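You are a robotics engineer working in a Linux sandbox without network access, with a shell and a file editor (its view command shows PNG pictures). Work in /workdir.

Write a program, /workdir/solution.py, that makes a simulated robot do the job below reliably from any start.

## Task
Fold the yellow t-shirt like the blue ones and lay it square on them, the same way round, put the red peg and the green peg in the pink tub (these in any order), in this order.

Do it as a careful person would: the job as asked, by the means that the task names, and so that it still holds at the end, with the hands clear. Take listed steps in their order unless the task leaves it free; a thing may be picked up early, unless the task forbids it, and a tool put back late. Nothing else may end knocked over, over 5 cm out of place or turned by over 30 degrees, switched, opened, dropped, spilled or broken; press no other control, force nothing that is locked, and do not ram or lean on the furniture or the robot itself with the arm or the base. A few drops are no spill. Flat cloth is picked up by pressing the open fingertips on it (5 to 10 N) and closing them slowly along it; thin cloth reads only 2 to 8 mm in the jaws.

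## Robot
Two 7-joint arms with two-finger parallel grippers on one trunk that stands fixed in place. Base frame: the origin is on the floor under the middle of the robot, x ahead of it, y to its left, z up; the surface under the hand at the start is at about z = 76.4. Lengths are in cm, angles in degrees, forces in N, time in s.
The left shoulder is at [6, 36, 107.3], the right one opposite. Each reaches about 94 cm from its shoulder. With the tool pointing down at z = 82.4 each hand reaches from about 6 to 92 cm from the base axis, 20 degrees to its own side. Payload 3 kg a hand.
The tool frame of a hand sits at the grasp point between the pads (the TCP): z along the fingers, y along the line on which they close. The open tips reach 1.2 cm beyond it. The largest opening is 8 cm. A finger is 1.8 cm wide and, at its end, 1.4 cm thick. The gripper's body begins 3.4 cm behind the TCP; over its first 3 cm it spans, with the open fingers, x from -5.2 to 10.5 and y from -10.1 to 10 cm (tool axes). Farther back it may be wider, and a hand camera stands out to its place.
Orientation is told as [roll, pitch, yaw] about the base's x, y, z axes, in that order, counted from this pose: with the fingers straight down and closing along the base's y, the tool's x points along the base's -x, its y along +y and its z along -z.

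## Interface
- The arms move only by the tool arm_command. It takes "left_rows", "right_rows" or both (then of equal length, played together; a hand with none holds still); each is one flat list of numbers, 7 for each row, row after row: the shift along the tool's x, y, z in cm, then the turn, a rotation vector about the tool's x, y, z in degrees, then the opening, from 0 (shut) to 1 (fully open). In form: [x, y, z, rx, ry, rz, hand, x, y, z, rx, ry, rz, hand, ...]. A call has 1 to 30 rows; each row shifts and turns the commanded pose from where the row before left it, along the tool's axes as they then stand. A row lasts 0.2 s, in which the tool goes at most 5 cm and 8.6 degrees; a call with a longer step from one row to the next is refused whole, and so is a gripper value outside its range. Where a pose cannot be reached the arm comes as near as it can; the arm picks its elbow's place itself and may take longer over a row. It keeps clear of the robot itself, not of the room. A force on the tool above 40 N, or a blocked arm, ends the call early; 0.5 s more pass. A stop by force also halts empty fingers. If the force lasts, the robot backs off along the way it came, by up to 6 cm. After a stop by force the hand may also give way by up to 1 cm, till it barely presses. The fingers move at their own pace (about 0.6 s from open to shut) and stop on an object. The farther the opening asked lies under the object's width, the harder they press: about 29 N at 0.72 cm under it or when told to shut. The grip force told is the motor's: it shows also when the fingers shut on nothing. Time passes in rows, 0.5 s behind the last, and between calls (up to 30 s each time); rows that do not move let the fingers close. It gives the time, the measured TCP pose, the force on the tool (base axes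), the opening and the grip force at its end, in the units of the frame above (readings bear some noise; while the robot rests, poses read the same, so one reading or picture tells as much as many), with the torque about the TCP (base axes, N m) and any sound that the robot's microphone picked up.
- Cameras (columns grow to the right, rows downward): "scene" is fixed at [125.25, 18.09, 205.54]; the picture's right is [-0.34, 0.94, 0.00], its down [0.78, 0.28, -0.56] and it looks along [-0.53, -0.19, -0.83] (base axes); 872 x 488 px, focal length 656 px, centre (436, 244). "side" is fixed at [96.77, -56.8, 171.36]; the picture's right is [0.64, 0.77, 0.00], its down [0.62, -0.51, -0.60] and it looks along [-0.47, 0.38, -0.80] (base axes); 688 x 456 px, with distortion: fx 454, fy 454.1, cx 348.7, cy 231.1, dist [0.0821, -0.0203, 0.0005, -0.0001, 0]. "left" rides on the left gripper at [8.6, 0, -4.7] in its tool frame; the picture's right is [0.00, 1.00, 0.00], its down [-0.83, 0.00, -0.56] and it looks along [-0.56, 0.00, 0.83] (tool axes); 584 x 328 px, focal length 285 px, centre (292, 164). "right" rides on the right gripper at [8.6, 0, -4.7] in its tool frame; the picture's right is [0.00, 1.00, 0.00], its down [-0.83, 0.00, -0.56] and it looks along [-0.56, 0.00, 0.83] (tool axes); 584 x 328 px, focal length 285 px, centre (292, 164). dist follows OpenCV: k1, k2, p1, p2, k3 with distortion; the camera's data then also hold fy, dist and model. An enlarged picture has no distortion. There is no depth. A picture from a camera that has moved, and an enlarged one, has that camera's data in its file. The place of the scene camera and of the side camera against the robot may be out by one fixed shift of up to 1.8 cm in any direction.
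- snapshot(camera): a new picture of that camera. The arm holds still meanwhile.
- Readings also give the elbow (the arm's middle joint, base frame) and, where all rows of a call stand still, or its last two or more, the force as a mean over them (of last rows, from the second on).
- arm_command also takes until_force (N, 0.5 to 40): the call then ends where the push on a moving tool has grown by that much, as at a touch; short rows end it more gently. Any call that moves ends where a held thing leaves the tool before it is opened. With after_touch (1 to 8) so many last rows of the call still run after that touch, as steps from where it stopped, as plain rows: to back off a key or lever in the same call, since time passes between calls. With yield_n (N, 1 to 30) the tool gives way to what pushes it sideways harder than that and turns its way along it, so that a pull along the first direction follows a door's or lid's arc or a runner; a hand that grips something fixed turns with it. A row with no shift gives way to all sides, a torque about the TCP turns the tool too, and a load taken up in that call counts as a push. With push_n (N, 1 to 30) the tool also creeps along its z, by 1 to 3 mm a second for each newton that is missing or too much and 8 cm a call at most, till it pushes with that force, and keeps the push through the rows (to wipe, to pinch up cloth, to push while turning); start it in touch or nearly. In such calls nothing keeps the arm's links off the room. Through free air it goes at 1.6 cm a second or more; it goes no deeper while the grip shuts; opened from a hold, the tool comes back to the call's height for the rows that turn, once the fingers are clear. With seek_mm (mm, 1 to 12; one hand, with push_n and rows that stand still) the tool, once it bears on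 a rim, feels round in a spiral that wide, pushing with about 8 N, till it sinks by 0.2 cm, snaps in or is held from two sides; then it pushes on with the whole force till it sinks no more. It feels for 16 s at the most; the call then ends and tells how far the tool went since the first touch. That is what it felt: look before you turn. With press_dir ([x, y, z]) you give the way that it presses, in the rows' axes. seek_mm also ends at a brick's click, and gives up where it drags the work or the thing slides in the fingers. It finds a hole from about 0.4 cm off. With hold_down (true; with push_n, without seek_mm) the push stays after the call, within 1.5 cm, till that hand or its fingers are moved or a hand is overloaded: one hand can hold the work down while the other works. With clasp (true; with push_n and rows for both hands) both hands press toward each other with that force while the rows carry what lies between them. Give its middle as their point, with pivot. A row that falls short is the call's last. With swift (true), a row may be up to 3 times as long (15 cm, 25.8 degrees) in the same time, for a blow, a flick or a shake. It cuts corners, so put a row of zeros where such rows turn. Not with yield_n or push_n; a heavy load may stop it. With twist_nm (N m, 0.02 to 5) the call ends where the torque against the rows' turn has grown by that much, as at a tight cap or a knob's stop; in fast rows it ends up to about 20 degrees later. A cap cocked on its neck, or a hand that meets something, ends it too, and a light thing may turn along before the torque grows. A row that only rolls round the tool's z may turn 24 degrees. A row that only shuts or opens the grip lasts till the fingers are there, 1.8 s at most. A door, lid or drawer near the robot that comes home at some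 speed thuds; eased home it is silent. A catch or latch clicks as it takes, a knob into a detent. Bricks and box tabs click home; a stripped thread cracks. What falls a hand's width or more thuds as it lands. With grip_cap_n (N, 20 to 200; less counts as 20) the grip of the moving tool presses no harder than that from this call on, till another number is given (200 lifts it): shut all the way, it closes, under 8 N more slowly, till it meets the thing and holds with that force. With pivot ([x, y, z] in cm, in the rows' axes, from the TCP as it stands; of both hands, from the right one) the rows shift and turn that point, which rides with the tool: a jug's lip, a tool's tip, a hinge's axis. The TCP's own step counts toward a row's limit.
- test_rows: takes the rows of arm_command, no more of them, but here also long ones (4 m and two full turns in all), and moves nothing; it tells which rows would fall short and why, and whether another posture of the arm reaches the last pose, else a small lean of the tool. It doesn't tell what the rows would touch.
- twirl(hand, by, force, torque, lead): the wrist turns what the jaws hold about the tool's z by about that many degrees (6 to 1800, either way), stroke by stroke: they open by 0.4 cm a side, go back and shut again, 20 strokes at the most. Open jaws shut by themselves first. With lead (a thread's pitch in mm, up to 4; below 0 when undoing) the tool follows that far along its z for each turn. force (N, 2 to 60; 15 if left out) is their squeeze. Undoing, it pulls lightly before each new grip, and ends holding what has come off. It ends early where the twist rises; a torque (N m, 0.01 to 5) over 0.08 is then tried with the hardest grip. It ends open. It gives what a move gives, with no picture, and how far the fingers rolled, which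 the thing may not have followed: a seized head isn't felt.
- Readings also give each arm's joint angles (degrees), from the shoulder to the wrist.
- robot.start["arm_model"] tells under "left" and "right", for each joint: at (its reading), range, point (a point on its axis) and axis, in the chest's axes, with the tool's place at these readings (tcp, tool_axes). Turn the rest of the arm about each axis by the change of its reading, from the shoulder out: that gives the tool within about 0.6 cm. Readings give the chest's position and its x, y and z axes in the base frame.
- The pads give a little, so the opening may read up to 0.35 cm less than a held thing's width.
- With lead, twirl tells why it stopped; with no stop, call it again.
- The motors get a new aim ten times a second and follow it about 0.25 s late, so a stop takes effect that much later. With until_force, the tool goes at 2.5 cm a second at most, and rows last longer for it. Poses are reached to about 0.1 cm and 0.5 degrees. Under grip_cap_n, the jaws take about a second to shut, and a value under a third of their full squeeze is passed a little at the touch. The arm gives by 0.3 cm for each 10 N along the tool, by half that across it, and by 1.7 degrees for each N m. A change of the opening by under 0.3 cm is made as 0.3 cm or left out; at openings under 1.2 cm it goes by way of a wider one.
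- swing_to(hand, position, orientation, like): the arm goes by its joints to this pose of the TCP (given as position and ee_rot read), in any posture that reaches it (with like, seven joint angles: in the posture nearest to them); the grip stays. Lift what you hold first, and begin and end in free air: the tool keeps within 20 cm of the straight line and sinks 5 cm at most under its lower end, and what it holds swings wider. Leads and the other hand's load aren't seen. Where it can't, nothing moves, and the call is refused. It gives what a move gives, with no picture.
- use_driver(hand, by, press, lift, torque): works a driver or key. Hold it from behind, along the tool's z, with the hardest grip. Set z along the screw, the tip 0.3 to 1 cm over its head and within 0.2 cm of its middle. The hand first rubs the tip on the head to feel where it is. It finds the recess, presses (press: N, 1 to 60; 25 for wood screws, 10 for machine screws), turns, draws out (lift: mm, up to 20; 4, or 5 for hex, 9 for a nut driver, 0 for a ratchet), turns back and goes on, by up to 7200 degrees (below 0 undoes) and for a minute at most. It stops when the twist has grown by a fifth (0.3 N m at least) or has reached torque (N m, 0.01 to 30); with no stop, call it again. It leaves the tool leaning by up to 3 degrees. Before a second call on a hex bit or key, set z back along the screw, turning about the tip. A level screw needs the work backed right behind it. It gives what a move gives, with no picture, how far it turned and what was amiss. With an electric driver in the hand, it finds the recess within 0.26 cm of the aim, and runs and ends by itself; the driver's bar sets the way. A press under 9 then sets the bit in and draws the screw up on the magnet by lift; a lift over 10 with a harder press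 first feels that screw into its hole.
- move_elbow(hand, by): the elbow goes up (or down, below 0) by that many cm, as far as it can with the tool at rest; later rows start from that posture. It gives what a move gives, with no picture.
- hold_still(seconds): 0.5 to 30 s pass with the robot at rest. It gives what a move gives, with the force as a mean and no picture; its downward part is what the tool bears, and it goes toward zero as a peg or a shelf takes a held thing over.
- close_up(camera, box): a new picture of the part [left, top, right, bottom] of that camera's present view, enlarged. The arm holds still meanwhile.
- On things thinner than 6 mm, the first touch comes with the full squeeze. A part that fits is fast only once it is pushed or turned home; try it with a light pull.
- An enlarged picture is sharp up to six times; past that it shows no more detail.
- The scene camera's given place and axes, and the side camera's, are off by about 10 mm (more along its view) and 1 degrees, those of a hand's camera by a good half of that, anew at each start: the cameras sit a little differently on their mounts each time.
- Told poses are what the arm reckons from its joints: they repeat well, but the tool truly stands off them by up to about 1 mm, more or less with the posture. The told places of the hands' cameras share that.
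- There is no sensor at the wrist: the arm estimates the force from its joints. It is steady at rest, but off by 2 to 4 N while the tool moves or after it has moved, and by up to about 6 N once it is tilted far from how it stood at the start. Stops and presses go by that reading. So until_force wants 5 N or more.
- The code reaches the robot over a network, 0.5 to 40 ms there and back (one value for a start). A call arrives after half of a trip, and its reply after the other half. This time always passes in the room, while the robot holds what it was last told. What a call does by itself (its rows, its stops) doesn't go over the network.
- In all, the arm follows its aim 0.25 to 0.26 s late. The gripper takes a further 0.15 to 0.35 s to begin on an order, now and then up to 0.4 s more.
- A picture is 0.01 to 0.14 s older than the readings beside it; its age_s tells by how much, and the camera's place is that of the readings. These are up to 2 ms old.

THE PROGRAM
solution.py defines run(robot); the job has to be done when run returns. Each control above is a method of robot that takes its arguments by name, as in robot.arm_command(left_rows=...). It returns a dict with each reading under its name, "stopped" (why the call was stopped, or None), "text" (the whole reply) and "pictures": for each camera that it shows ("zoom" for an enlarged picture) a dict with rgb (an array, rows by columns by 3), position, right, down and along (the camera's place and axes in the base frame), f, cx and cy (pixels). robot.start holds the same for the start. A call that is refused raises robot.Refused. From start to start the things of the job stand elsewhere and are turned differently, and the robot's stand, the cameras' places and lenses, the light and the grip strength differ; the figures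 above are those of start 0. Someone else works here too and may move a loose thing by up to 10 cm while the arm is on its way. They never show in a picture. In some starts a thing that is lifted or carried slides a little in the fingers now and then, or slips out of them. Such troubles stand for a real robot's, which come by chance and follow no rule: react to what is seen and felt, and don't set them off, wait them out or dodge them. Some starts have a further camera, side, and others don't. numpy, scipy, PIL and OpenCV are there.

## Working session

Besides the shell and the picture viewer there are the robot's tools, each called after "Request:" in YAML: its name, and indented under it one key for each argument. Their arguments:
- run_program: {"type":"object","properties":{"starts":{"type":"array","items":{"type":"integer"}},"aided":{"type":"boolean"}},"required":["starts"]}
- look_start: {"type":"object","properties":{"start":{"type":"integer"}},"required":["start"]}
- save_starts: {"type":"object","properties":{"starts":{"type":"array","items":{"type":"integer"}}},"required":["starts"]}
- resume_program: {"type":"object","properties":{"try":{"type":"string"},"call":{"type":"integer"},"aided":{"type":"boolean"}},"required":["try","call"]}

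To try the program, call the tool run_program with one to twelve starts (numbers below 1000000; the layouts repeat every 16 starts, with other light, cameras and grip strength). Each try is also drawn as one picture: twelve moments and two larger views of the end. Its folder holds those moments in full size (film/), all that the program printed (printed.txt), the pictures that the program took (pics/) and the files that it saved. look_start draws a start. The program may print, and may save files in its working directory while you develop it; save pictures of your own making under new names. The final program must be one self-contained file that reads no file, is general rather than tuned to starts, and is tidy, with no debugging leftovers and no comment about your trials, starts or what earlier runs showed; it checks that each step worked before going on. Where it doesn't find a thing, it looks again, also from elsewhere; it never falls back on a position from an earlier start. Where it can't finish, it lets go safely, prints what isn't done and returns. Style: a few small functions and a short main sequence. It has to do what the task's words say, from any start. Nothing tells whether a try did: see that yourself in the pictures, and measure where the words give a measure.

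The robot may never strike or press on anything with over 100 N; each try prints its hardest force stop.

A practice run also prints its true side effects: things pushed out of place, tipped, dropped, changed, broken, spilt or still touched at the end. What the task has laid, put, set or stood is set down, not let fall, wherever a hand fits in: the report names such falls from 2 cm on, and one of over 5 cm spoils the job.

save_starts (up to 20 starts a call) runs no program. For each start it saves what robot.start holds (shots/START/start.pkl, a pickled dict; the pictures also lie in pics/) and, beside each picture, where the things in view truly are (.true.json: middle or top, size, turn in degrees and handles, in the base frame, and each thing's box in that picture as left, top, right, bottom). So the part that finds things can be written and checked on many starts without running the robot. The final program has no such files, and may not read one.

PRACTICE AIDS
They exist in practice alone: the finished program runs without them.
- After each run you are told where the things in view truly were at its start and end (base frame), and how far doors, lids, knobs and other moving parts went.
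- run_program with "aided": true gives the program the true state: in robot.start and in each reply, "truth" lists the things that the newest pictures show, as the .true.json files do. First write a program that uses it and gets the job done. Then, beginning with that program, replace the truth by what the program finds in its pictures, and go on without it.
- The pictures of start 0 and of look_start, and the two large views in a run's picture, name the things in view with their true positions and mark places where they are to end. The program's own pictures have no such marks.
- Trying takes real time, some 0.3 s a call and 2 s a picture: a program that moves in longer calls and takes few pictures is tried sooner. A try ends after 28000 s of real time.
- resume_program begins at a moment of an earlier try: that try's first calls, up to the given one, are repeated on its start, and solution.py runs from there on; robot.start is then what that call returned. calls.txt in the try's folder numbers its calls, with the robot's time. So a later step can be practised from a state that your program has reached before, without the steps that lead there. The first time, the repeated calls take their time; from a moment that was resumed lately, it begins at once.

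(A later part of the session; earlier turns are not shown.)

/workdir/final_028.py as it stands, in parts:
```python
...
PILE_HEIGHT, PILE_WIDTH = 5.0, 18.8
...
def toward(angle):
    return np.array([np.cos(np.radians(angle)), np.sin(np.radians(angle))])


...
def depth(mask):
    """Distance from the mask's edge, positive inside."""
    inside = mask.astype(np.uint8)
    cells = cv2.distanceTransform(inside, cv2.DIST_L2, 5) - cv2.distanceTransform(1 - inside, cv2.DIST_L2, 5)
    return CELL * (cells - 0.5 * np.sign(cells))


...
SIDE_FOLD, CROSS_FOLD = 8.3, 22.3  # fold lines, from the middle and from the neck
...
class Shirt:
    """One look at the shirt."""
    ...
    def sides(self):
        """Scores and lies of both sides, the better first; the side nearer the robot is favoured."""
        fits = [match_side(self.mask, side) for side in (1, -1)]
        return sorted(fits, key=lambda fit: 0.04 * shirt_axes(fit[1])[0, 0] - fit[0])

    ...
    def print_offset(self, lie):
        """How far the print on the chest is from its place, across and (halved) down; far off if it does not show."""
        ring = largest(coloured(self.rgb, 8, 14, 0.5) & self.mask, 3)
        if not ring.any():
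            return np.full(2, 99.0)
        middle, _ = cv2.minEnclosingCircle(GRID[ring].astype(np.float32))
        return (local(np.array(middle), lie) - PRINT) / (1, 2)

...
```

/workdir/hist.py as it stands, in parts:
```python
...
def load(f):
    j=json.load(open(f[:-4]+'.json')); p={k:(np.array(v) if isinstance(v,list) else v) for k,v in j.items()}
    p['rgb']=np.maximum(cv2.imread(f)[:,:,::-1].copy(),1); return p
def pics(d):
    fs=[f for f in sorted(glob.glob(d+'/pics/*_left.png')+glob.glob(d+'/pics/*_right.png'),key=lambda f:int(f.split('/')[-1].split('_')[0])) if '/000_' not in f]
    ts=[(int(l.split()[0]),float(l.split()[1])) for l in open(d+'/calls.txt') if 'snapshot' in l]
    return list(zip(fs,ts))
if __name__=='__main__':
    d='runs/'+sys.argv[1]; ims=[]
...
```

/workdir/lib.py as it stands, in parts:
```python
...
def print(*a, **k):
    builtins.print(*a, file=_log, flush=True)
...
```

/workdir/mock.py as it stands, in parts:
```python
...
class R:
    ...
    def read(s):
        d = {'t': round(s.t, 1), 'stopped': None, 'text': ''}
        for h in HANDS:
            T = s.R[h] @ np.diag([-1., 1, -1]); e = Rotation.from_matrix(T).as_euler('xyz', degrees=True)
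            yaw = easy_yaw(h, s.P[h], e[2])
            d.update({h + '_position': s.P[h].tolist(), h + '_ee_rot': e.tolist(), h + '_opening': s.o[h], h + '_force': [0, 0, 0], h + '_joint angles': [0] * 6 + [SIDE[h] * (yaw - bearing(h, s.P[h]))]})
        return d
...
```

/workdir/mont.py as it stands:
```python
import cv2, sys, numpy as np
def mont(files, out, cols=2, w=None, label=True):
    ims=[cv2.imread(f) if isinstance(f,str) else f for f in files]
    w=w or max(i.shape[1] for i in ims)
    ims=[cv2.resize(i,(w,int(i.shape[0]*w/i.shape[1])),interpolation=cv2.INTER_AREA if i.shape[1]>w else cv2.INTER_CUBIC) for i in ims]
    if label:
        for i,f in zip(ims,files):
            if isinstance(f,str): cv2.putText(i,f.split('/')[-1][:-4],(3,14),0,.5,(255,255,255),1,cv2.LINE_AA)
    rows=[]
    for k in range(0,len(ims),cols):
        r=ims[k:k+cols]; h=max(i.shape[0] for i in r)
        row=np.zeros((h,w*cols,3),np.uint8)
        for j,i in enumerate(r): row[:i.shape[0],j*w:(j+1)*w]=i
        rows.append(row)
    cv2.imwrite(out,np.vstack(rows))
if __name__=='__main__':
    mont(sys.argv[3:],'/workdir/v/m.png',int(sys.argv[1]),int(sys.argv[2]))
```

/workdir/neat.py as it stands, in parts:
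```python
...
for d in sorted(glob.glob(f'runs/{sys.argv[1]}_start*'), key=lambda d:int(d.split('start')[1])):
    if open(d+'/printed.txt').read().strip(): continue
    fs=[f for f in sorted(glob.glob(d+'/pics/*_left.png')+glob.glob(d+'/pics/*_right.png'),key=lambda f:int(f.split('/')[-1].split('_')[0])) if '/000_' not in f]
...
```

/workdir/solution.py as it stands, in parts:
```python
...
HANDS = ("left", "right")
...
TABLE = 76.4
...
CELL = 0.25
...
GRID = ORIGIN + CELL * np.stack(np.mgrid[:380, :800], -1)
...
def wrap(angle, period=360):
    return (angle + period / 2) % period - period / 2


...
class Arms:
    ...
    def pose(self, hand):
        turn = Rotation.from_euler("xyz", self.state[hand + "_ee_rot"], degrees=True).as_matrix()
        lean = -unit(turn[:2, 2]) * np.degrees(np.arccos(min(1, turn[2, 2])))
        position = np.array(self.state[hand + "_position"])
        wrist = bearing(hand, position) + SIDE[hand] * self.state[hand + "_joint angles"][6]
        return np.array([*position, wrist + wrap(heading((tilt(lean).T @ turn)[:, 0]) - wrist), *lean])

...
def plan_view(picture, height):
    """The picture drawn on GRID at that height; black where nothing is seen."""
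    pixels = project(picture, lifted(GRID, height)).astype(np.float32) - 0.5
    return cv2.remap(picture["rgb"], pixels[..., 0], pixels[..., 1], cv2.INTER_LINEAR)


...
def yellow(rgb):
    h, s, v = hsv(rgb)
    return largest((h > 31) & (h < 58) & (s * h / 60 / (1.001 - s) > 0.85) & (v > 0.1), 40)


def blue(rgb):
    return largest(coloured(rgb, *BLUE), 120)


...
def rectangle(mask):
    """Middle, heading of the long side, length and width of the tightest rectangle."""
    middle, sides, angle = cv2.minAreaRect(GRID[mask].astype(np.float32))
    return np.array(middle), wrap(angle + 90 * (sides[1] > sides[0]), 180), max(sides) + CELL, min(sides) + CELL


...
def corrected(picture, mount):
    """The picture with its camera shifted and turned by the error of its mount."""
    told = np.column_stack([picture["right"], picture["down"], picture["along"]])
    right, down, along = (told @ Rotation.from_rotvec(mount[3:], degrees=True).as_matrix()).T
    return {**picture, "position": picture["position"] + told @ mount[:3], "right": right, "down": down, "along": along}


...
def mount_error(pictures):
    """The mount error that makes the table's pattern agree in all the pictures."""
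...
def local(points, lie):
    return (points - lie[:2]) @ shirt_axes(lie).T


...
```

View /workdir/v/h84.png

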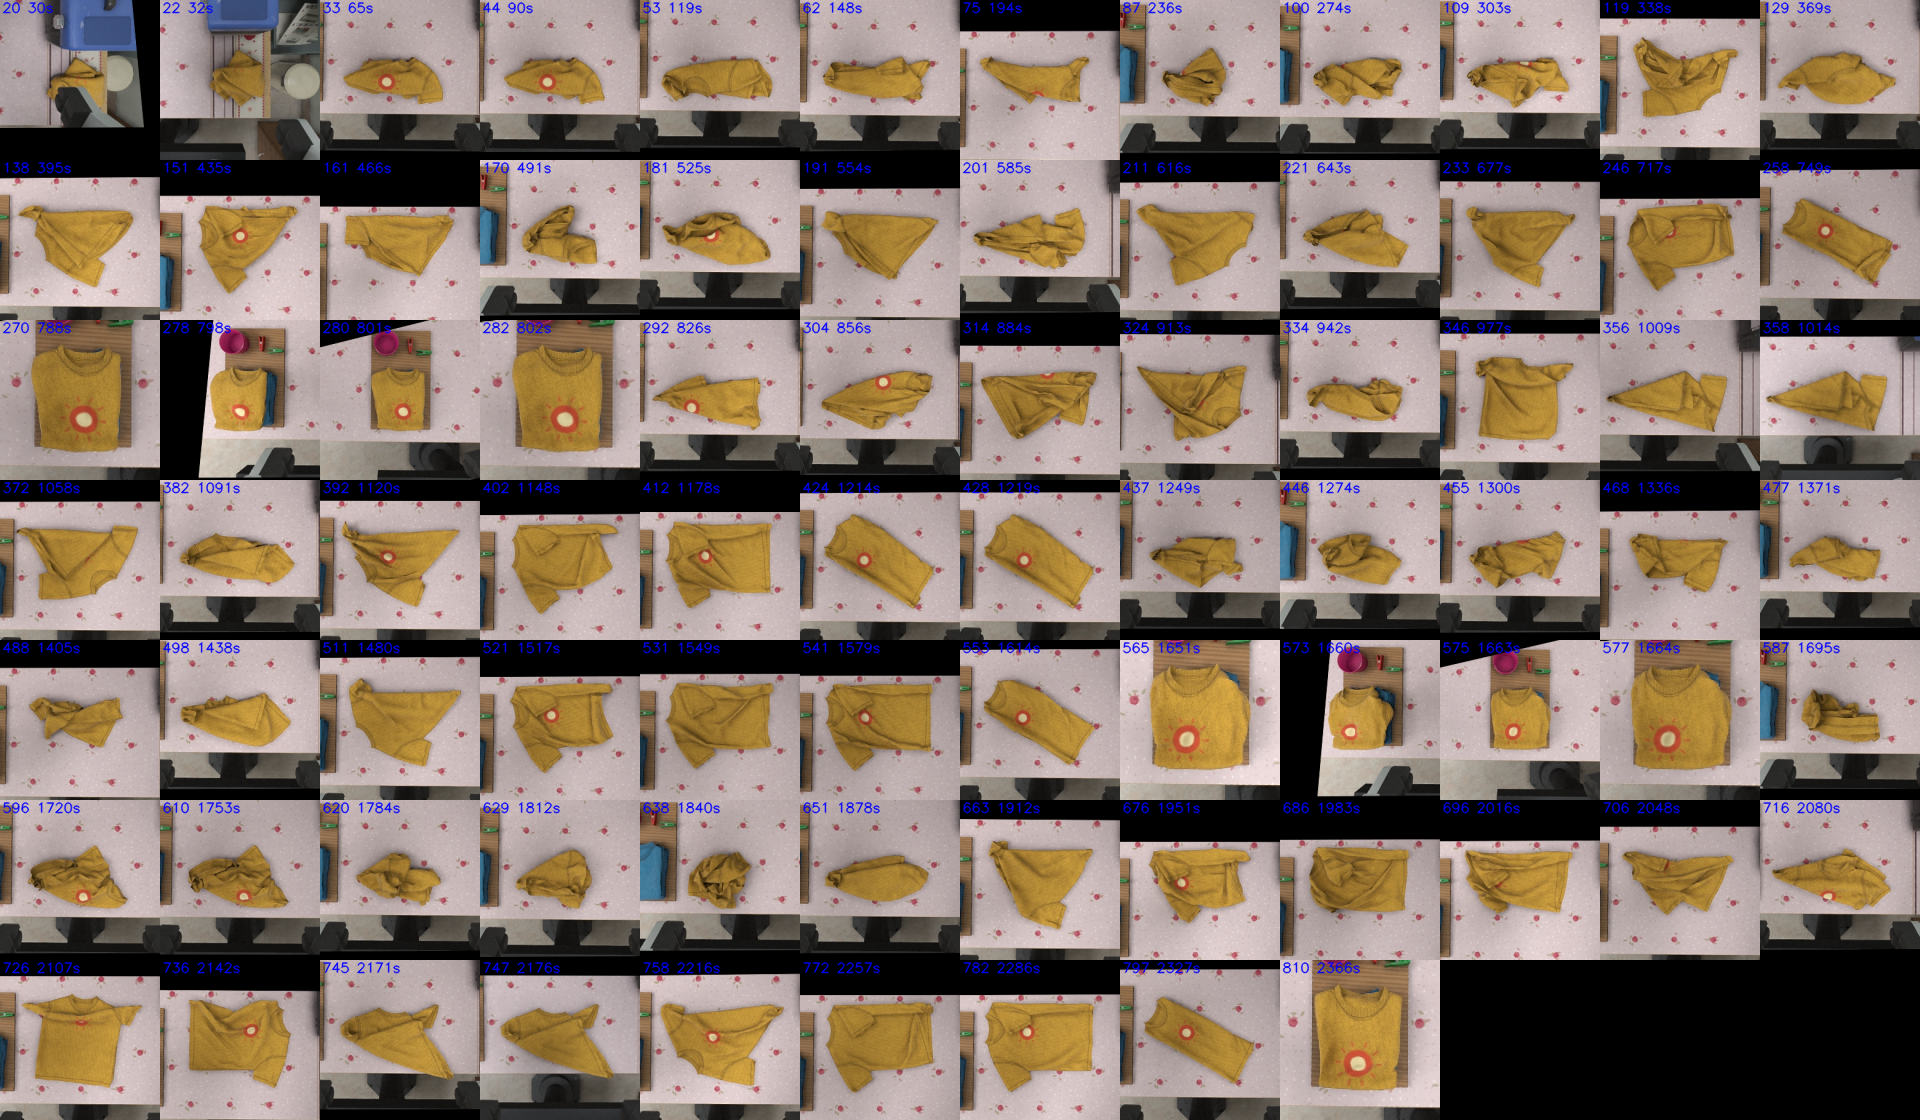

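View /workdir/v/h89.png

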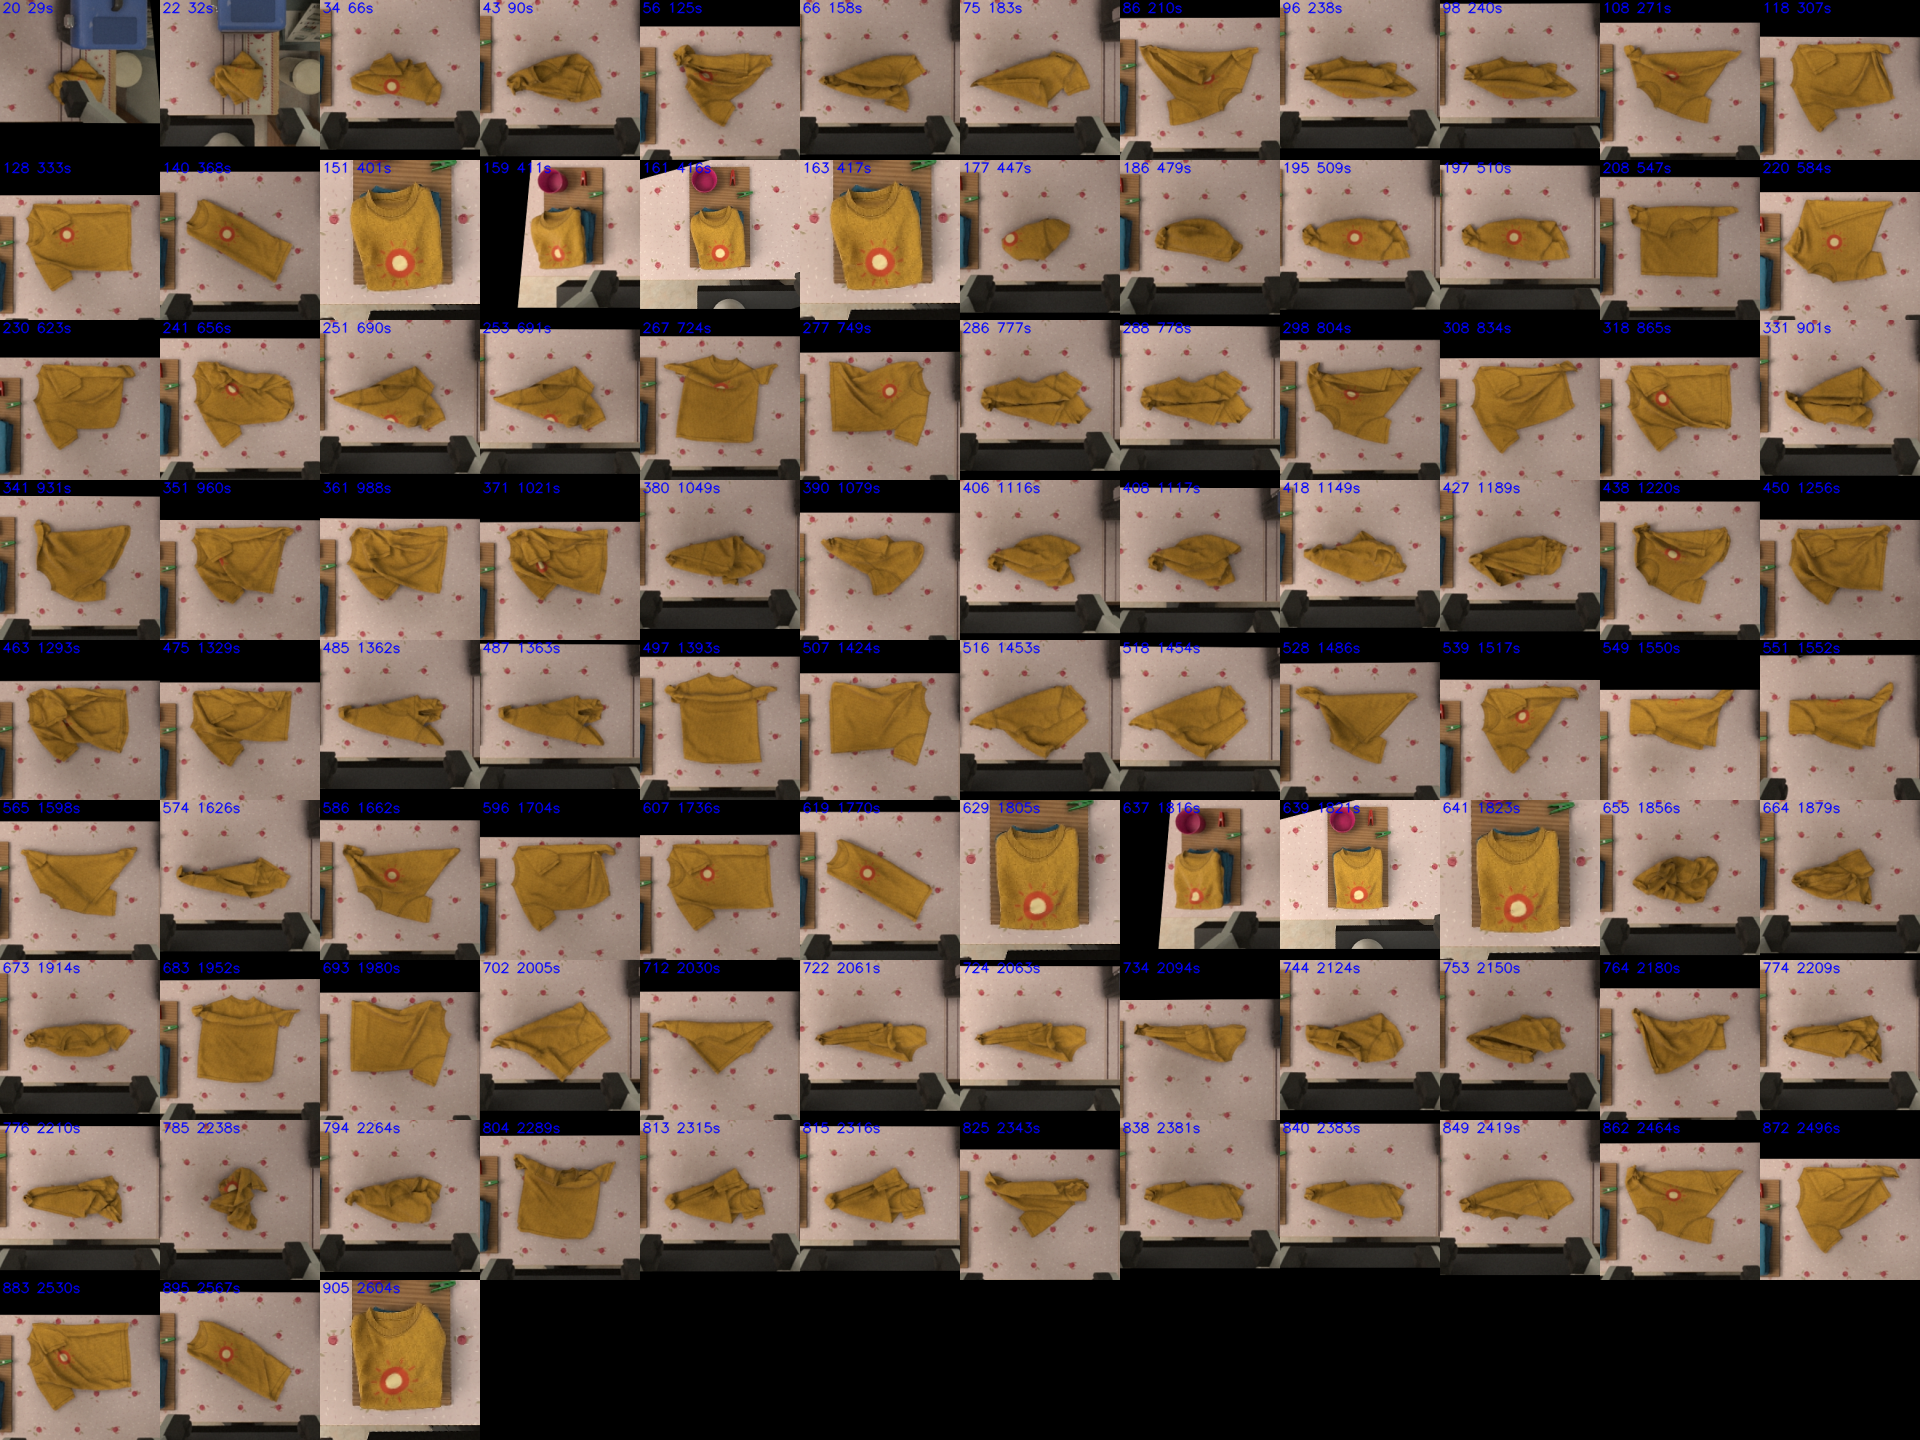

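View /workdir/v/h93.png

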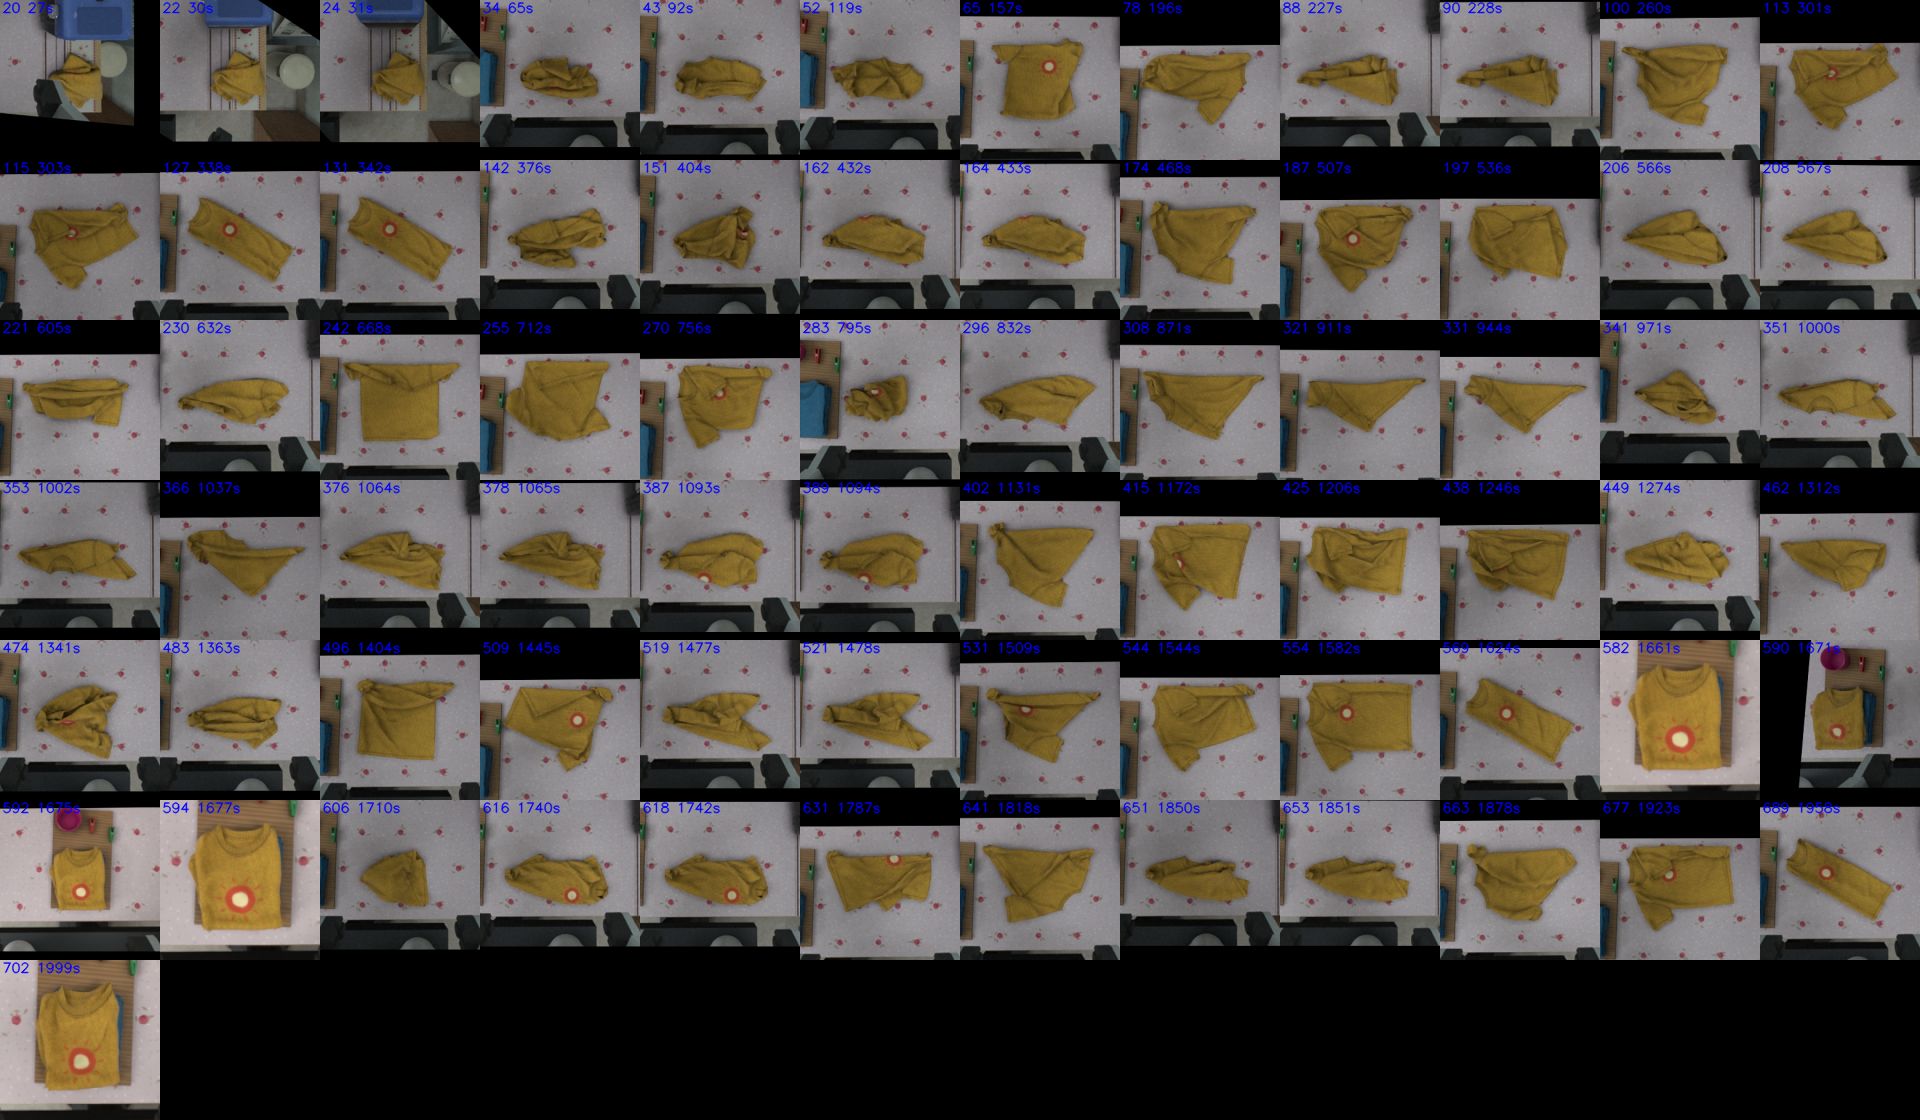

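```bash
cd /workdir; cat > last.py <<'E'
import sys
from hist import *
from multiprocessing import Pool
def one(d):
    P=pics(d); fs=[f for f,_ in P]; Z=[json.load(open(f[:-4]+'.json'))['position'][2]-TABLE for f in fs]
    k=next(i for i,z in enumerate(Z) if abs(z-60)<0.8); cal=fs[k:k+8]
    mount={h:mount_error([load(f) for f in cal if h in f]) for h in HANDS}
    C=lambda f:corrected(load(f),mount['left' if 'left' in f else 'right'])
    at45=[f for f,z in zip(fs,Z) if abs(z-45)<1]
    piles=[p for p in map(C,at45) if blue(plan_view(p,5)).sum()/16>290]
    b=blue(plan_view(piles[-1],4)); mid,ang,L,W=rectangle(b); lie=np.array([*mid,wrap(ang,90),1])
    y=yellow(plan_view(C(at45[-3]),6)); lb=local(GRID[b],lie); ly=local(GRID[y],lie)
    stacks=sum(1 for f,g in zip(at45,at45[1:]) if 14<norm(load(f)['position']-load(g)['position'])<22 and load(g)['position'][1]>load(f)['position'][1]+10 and yellow(plan_view(load(f),6)).sum()/16>300 and abs(load(f)['position'][1]-mid[1])<5)
    low=[f for f,z in list(zip(fs,Z))[k+8:] if abs(z-26)<1]
    print(d[9:],'blue',(np.ptp(lb,axis=0)+CELL).round(1),'yellow',(np.ptp(ly,axis=0)+CELL).round(1),'edges',(lb.min(0)-ly.min(0)).round(1),(ly.max(0)-lb.max(0)).round(1),'strips',len(piles),'stacks',stacks,'peg looks',len(low),flush=True)
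    im=cv2.imread(low[-1])[40:290,167:417].copy(); cv2.putText(im,d[9:],(4,18),0,.6,(255,255,255),2); return im
if __name__=='__main__':
    mont(Pool(6).map(one,sorted(glob.glob('runs/028_start*'))),'v/m.png',6,250)
E
python3 last.py | sort; cmp solution.py final_028.py && cmp solution.py runs/028_start94/solution.py && echo "solution.py is the tested final build"
```

```text
start80 blue [18.5 21.9] yellow [18.4 22.7] edges [-0.1 -0.2] [0.  0.9] strips 2 stacks 2 peg looks 5
start81 blue [18.5 21.9] yellow [18.5 22.5] edges [ 0.1 -0.1] [-0.2  0.7] strips 1 stacks 1 peg looks 5
start83 blue [18.2 21.8] yellow [19.8 23.2] edges [1.  0.2] [0.5 1.2] strips 1 stacks 1 peg looks 5
start84 blue [18.5 21.9] yellow [19.  22.9] edges [0.5 0.5] [-0.   0.5] strips 4 stacks 3 peg looks 5
start85 blue [18.5 21.9] yellow [19.4 22.2] edges [ 0.4 -0.3] [0.4 0.6] strips 1 stacks 1 peg looks 7
start87 blue [18.5 21.7] yellow [19.5 23.3] edges [-0.3  0.5] [1.3 1. ] strips 1 stacks 1 peg looks 5
start88 blue [18.5 21.9] yellow [20.  23.1] edges [0.4 0.5] [1.1 0.7] strips 1 stacks 1 peg looks 5
start89 blue [18.2 21.8] yellow [20.5 23. ] edges [1.  0.5] [1.2 0.8] strips 3 stacks 3 peg looks 5
start91 blue [18.4 21.7] yellow [19.3 23.4] edges [0.3 0.8] [0.6 0.9] strips 1 stacks 1 peg looks 5
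start92 blue [18.2 21.8] yellow [21. 23.] edges [1.5 1. ] [1.2 0.2] strips 1 stacks 1 peg looks 5
start93 blue [18.2 21.8] yellow [18.  23.2] edges [-1.   0.8] [0.8 0.8] strips 3 stacks 2 peg looks 5
start94 blue [18.5 21.8] yellow [21.2 23.5] edges [1.2 1.2] [1.5 0.5] strips 1 stacks 1 peg looks 5
solution.py is the tested final build
```

View /workdir/v/m.png

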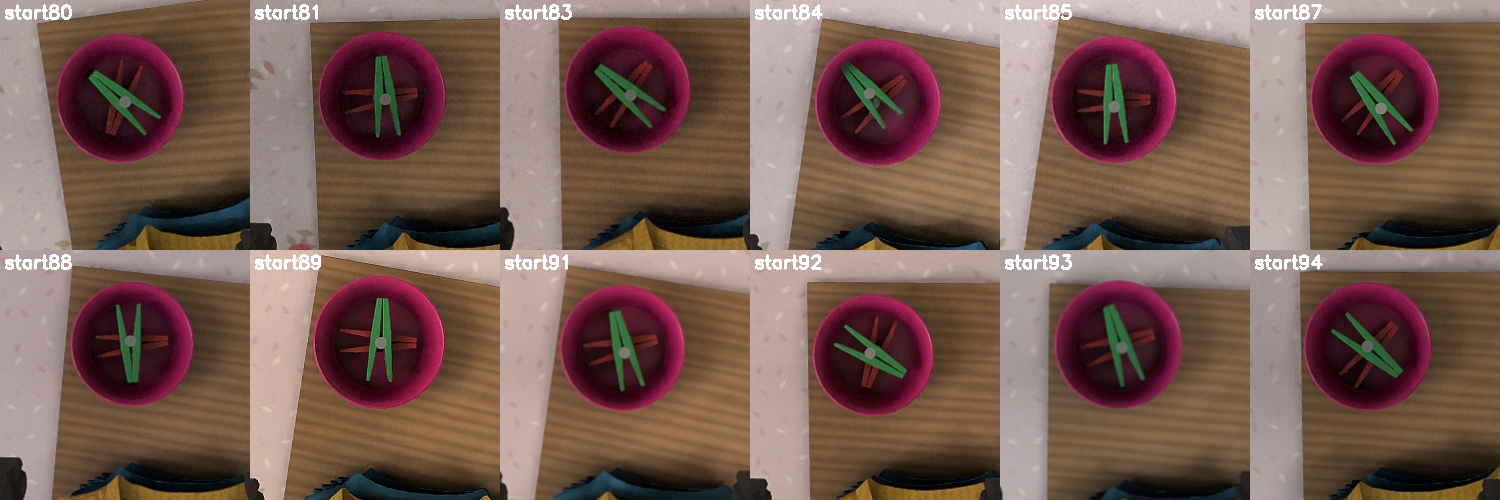

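```bash
cd /workdir; cat > replay.py <<'E'
import sys
from hist import *
import final_028 as S
from multiprocessing import Pool
np.set_printoptions(precision=1,suppress=True,linewidth=220)
def one(d):
    if open(d+'/printed.txt').read().strip(): return ''
    P=pics(d); fs=[f for f,_ in P]; Z=[json.load(open(f[:-4]+'.json'))['position'][2]-TABLE for f in fs]
    k=next(i for i,z in enumerate(Z) if abs(z-60)<0.8); cal=fs[k:k+8]
    mount={h:mount_error([load(f) for f in cal if h in f]) for h in HANDS}
    C=lambda f:corrected(load(f),mount['left' if 'left' in f else 'right'])
    out=[]; i=k+8; lie=None
    while i<len(fs):
        if abs(Z[i]-45)<1:
            p=C(fs[i]); b=blue(plan_view(p,5))
            if b.sum()/16>290:
                mid,ang,_,_=rectangle(b); ang=wrap(ang,90); lie=np.array([*(mid+CROSS_FOLD/2*toward(ang)),ang,1]); fresh=True
            elif fresh and all(abs(z-45)<1 for z in Z[i:i+3]):
                fresh=False
                sh=Shirt.__new__(Shirt); sh.rgb=plan_view(p,6); sh.mask=yellow(sh.rgb); sh.field=depth(sh.mask)
                edges, down = sh.edges(lie, range(5, 21, 2)) * (1, -1), local(GRID[sh.mask], lie)[:, 1]; sides=np.median(edges,axis=0)
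                reach=np.array([(s*local(GRID[yellow(plan_view(C(fs[i+j]),6))],lie)[:,0]).max() for j,s in ((1,1),(2,-1))])
                errors = [*abs(edges - PILE_WIDTH / 2).ravel(), abs(down.min()), abs(down.max() - CROSS_FOLD - 0.3),PILE_WIDTH - sides.sum() - 0.3, np.maximum(reach, edges.max(0)).sum() - PILE_WIDTH - 0.4,*(reach - PILE_WIDTH / 2), *(reach - sides + 0.4), norm(sh.print_offset(lie) - ((sides[0] - sides[1]) / 2, 0.5))]
                names=['edge']*16+['top','end','narrow','wide','reachL','reachR','stickL','stickR','print']
                ok=abs(Z[i+3]-26)<1
                out.append(f"{d[5:]} t{P[i][1][1]:5.0f} {'OK ' if ok else 'REJ'} max {edges.max(0)} ={edges.max(0).sum():.1f} med {sides.sum():.1f} min {edges.min(0)} reach {reach} "+' '.join(f'{names[j]}:{errors[j]:.1f}' for j in np.argsort(errors)[::-1][:3]))
        i+=1
    return '\n'.join(out)
if __name__=='__main__':
    print('\n'.join(Pool(8).map(one,sorted(glob.glob('runs/02[58]_start*')))))
E
python3 replay.py
```

```text
025_start64 t  275 OK  max [ 9.7 10.3] =20.0 med 18.8 min [8.3 9.3] reach [ 9.6 10.1] edge:1.1 stickL:1.0 edge:0.9
025_start66 t  277 REJ max [ 9.4 11.4] =20.8 med 20.0 min [8.9 9.4] reach [ 9.4 11.4] reachR:2.0 edge:2.0 edge:2.0
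025_start66 t  694 OK  max [9.9 9.4] =19.2 med 18.2 min [8.4 8.6] reach [9.9 9.1] edge:1.0 stickL:1.0 edge:0.8
025_start69 t  264 OK  max [10.5  8.8] =19.3 med 18.6 min [8.5 8.4] reach [11.   8.6] reachL:1.6 stickL:1.3 edge:1.1
025_start70 t  392 REJ max [9.6 9.6] =19.2 med 18.2 min [9.1 8.6] reach [10.1  9.9] print:1.9 stickR:1.4 stickL:1.1
025_start70 t  909 OK  max [9.1 9.6] =18.8 med 18.1 min [8.1 8.9] reach [8.6 9.4] print:1.5 edge:1.3 edge:1.3
025_start71 t  320 REJ max [11.2 10.5] =21.8 med 20.3 min [9.5 9. ] reach [11.4  9.6] wide:2.8 reachL:2.0 edge:1.8
025_start71 t  666 OK  max [9.6 9.6] =19.2 med 18.5 min [9.1 8.9] reach [9.6 8.9] stickL:0.7 edge:0.5 edge:0.5
025_start72 t  284 OK  max [9.4 8.6] =18.0 med 17.4 min [7.9 7.9] reach [9.4 8.4] edge:1.5 edge:1.5 edge:1.5
025_start74 t  274 REJ max [11.6 10.3] =21.9 med 20.4 min [9.2 9.3] reach [12.1  9.8] wide:3.2 reachL:2.7 edge:2.2
025_start74 t  530 OK  max [10.2  9. ] =19.2 med 18.8 min [8.3 8.7] reach [10.6  8.8] print:1.4 reachL:1.2 stickL:1.1
025_start75 t  262 OK  max [10.8  9.9] =20.7 med 19.7 min [9.4 9.5] reach [11.1  9.5] wide:1.8 reachL:1.7 stickL:1.5

025_start77 t  463 OK  max [10.2  9. ] =19.2 med 18.5 min [8.7 8.8] reach [10.8  8.8] stickL:1.4 reachL:1.3 end:1.0
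025_start78 t  997 OK  max [ 9.4 11.1] =20.5 med 19.2 min [8.1 8.9] reach [ 9.1 11.4] reachR:2.0 edge:1.7 wide:1.5
025_start79 t  489 OK  max [9.4 9.6] =19.0 med 17.8 min [8.4 8.6] reach [9.9 9.4] stickL:1.5 print:1.4 top:1.1
028_start80 t  302 REJ max [10.4 10.2] =20.7 med 19.4 min [9.3 9.2] reach [11.6  9.8] wide:2.7 reachL:2.2 stickL:1.9
028_start80 t  755 OK  max [9.2 8.9] =18.1 med 17.4 min [8.3 8.4] reach [9.2 8.4] narrow:1.1 edge:1.1 edge:1.1
028_start81 t  517 OK  max [9.  9.2] =18.2 med 17.2 min [7.7 8.5] reach [8.7 9.2] edge:1.7 edge:1.4 narrow:1.3
028_start83 t  275 OK  max [ 9.5 10. ] =19.5 med 18.9 min [8.5 8. ] reach [10.5  9. ] stickL:1.5 edge:1.4 wide:1.3
028_start84 t  788 REJ max [10.4  8.6] =19.0 med 18.0 min [8.4 8.1] reach [10.6  8.4] print:2.1 stickL:1.5 edge:1.3
028_start84 t 1651 REJ max [10.2 10.8] =21.0 med 20.3 min [9.6 8.7] reach [10.3 11.3] wide:2.5 print:2.2 reachR:1.9
028_start84 t 2366 OK  max [8.9 9.4] =18.2 med 17.4 min [7.9 8.6] reach [9.1 9.4] edge:1.5 edge:1.5 edge:1.5
028_start85 t  311 OK  max [9.5 9.6] =19.1 med 18.5 min [8.5 8.9] reach [9.6 9. ] print:1.3 edge:0.9 stickL:0.9
028_start87 t  505 OK  max [10.5  8.8] =19.2 med 18.3 min [9.5 8. ] reach [10.4  8.3] edge:1.4 edge:1.3 edge:1.3
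028_start88 t  687 OK  max [10.3  9.5] =19.8 med 19.0 min [8.7 9.1] reach [10.5  9.5] stickL:1.2 reachL:1.1 edge:0.9
028_start89 t  401 REJ max [10.5  8.8] =19.3 med 18.4 min [8.5 7.3] reach [10.7  8.3] edge:2.1 edge:1.4 reachL:1.3
028_start89 t 1805 REJ max [8.8 9. ] =17.8 med 17.5 min [8.  8.5] reach [8.8 8.5] edge:1.4 edge:1.2 print:1.0
028_start89 t 2604 OK  max [10.2 10. ] =20.2 med 18.9 min [8.7 9. ] reach [10.8  9. ] wide:1.5 stickL:1.5 reachL:1.3
028_start91 t  462 OK  max [9.7 9.3] =19.1 med 18.1 min [7.9 8.8] reach [10.4  9.1] print:1.7 stickL:1.6 edge:1.5
028_start92 t  281 OK  max [10.2 10.5] =20.8 med 19.5 min [9.  9.3] reach [10.2 10.2] wide:1.5 edge:1.1 edge:1.1
028_start93 t 1661 REJ max [11.3  8.5] =19.8 med 18.1 min [8.5 7.9] reach [11.8  8.5] reachL:2.4 stickL:2.2 edge:1.9
028_start93 t 1999 OK  max [9.8 8. ] =17.8 med 17.0 min [8.  7.2] reach [10.5  8. ] edge:2.2 edge:2.1 edge:2.0
028_start94 t 1316 OK  max [10.8 10.4] =21.2 med 19.3 min [8.4 9.2] reach [10.9 10.2] wide:2.1 stickL:1.7 reachL:1.5
```

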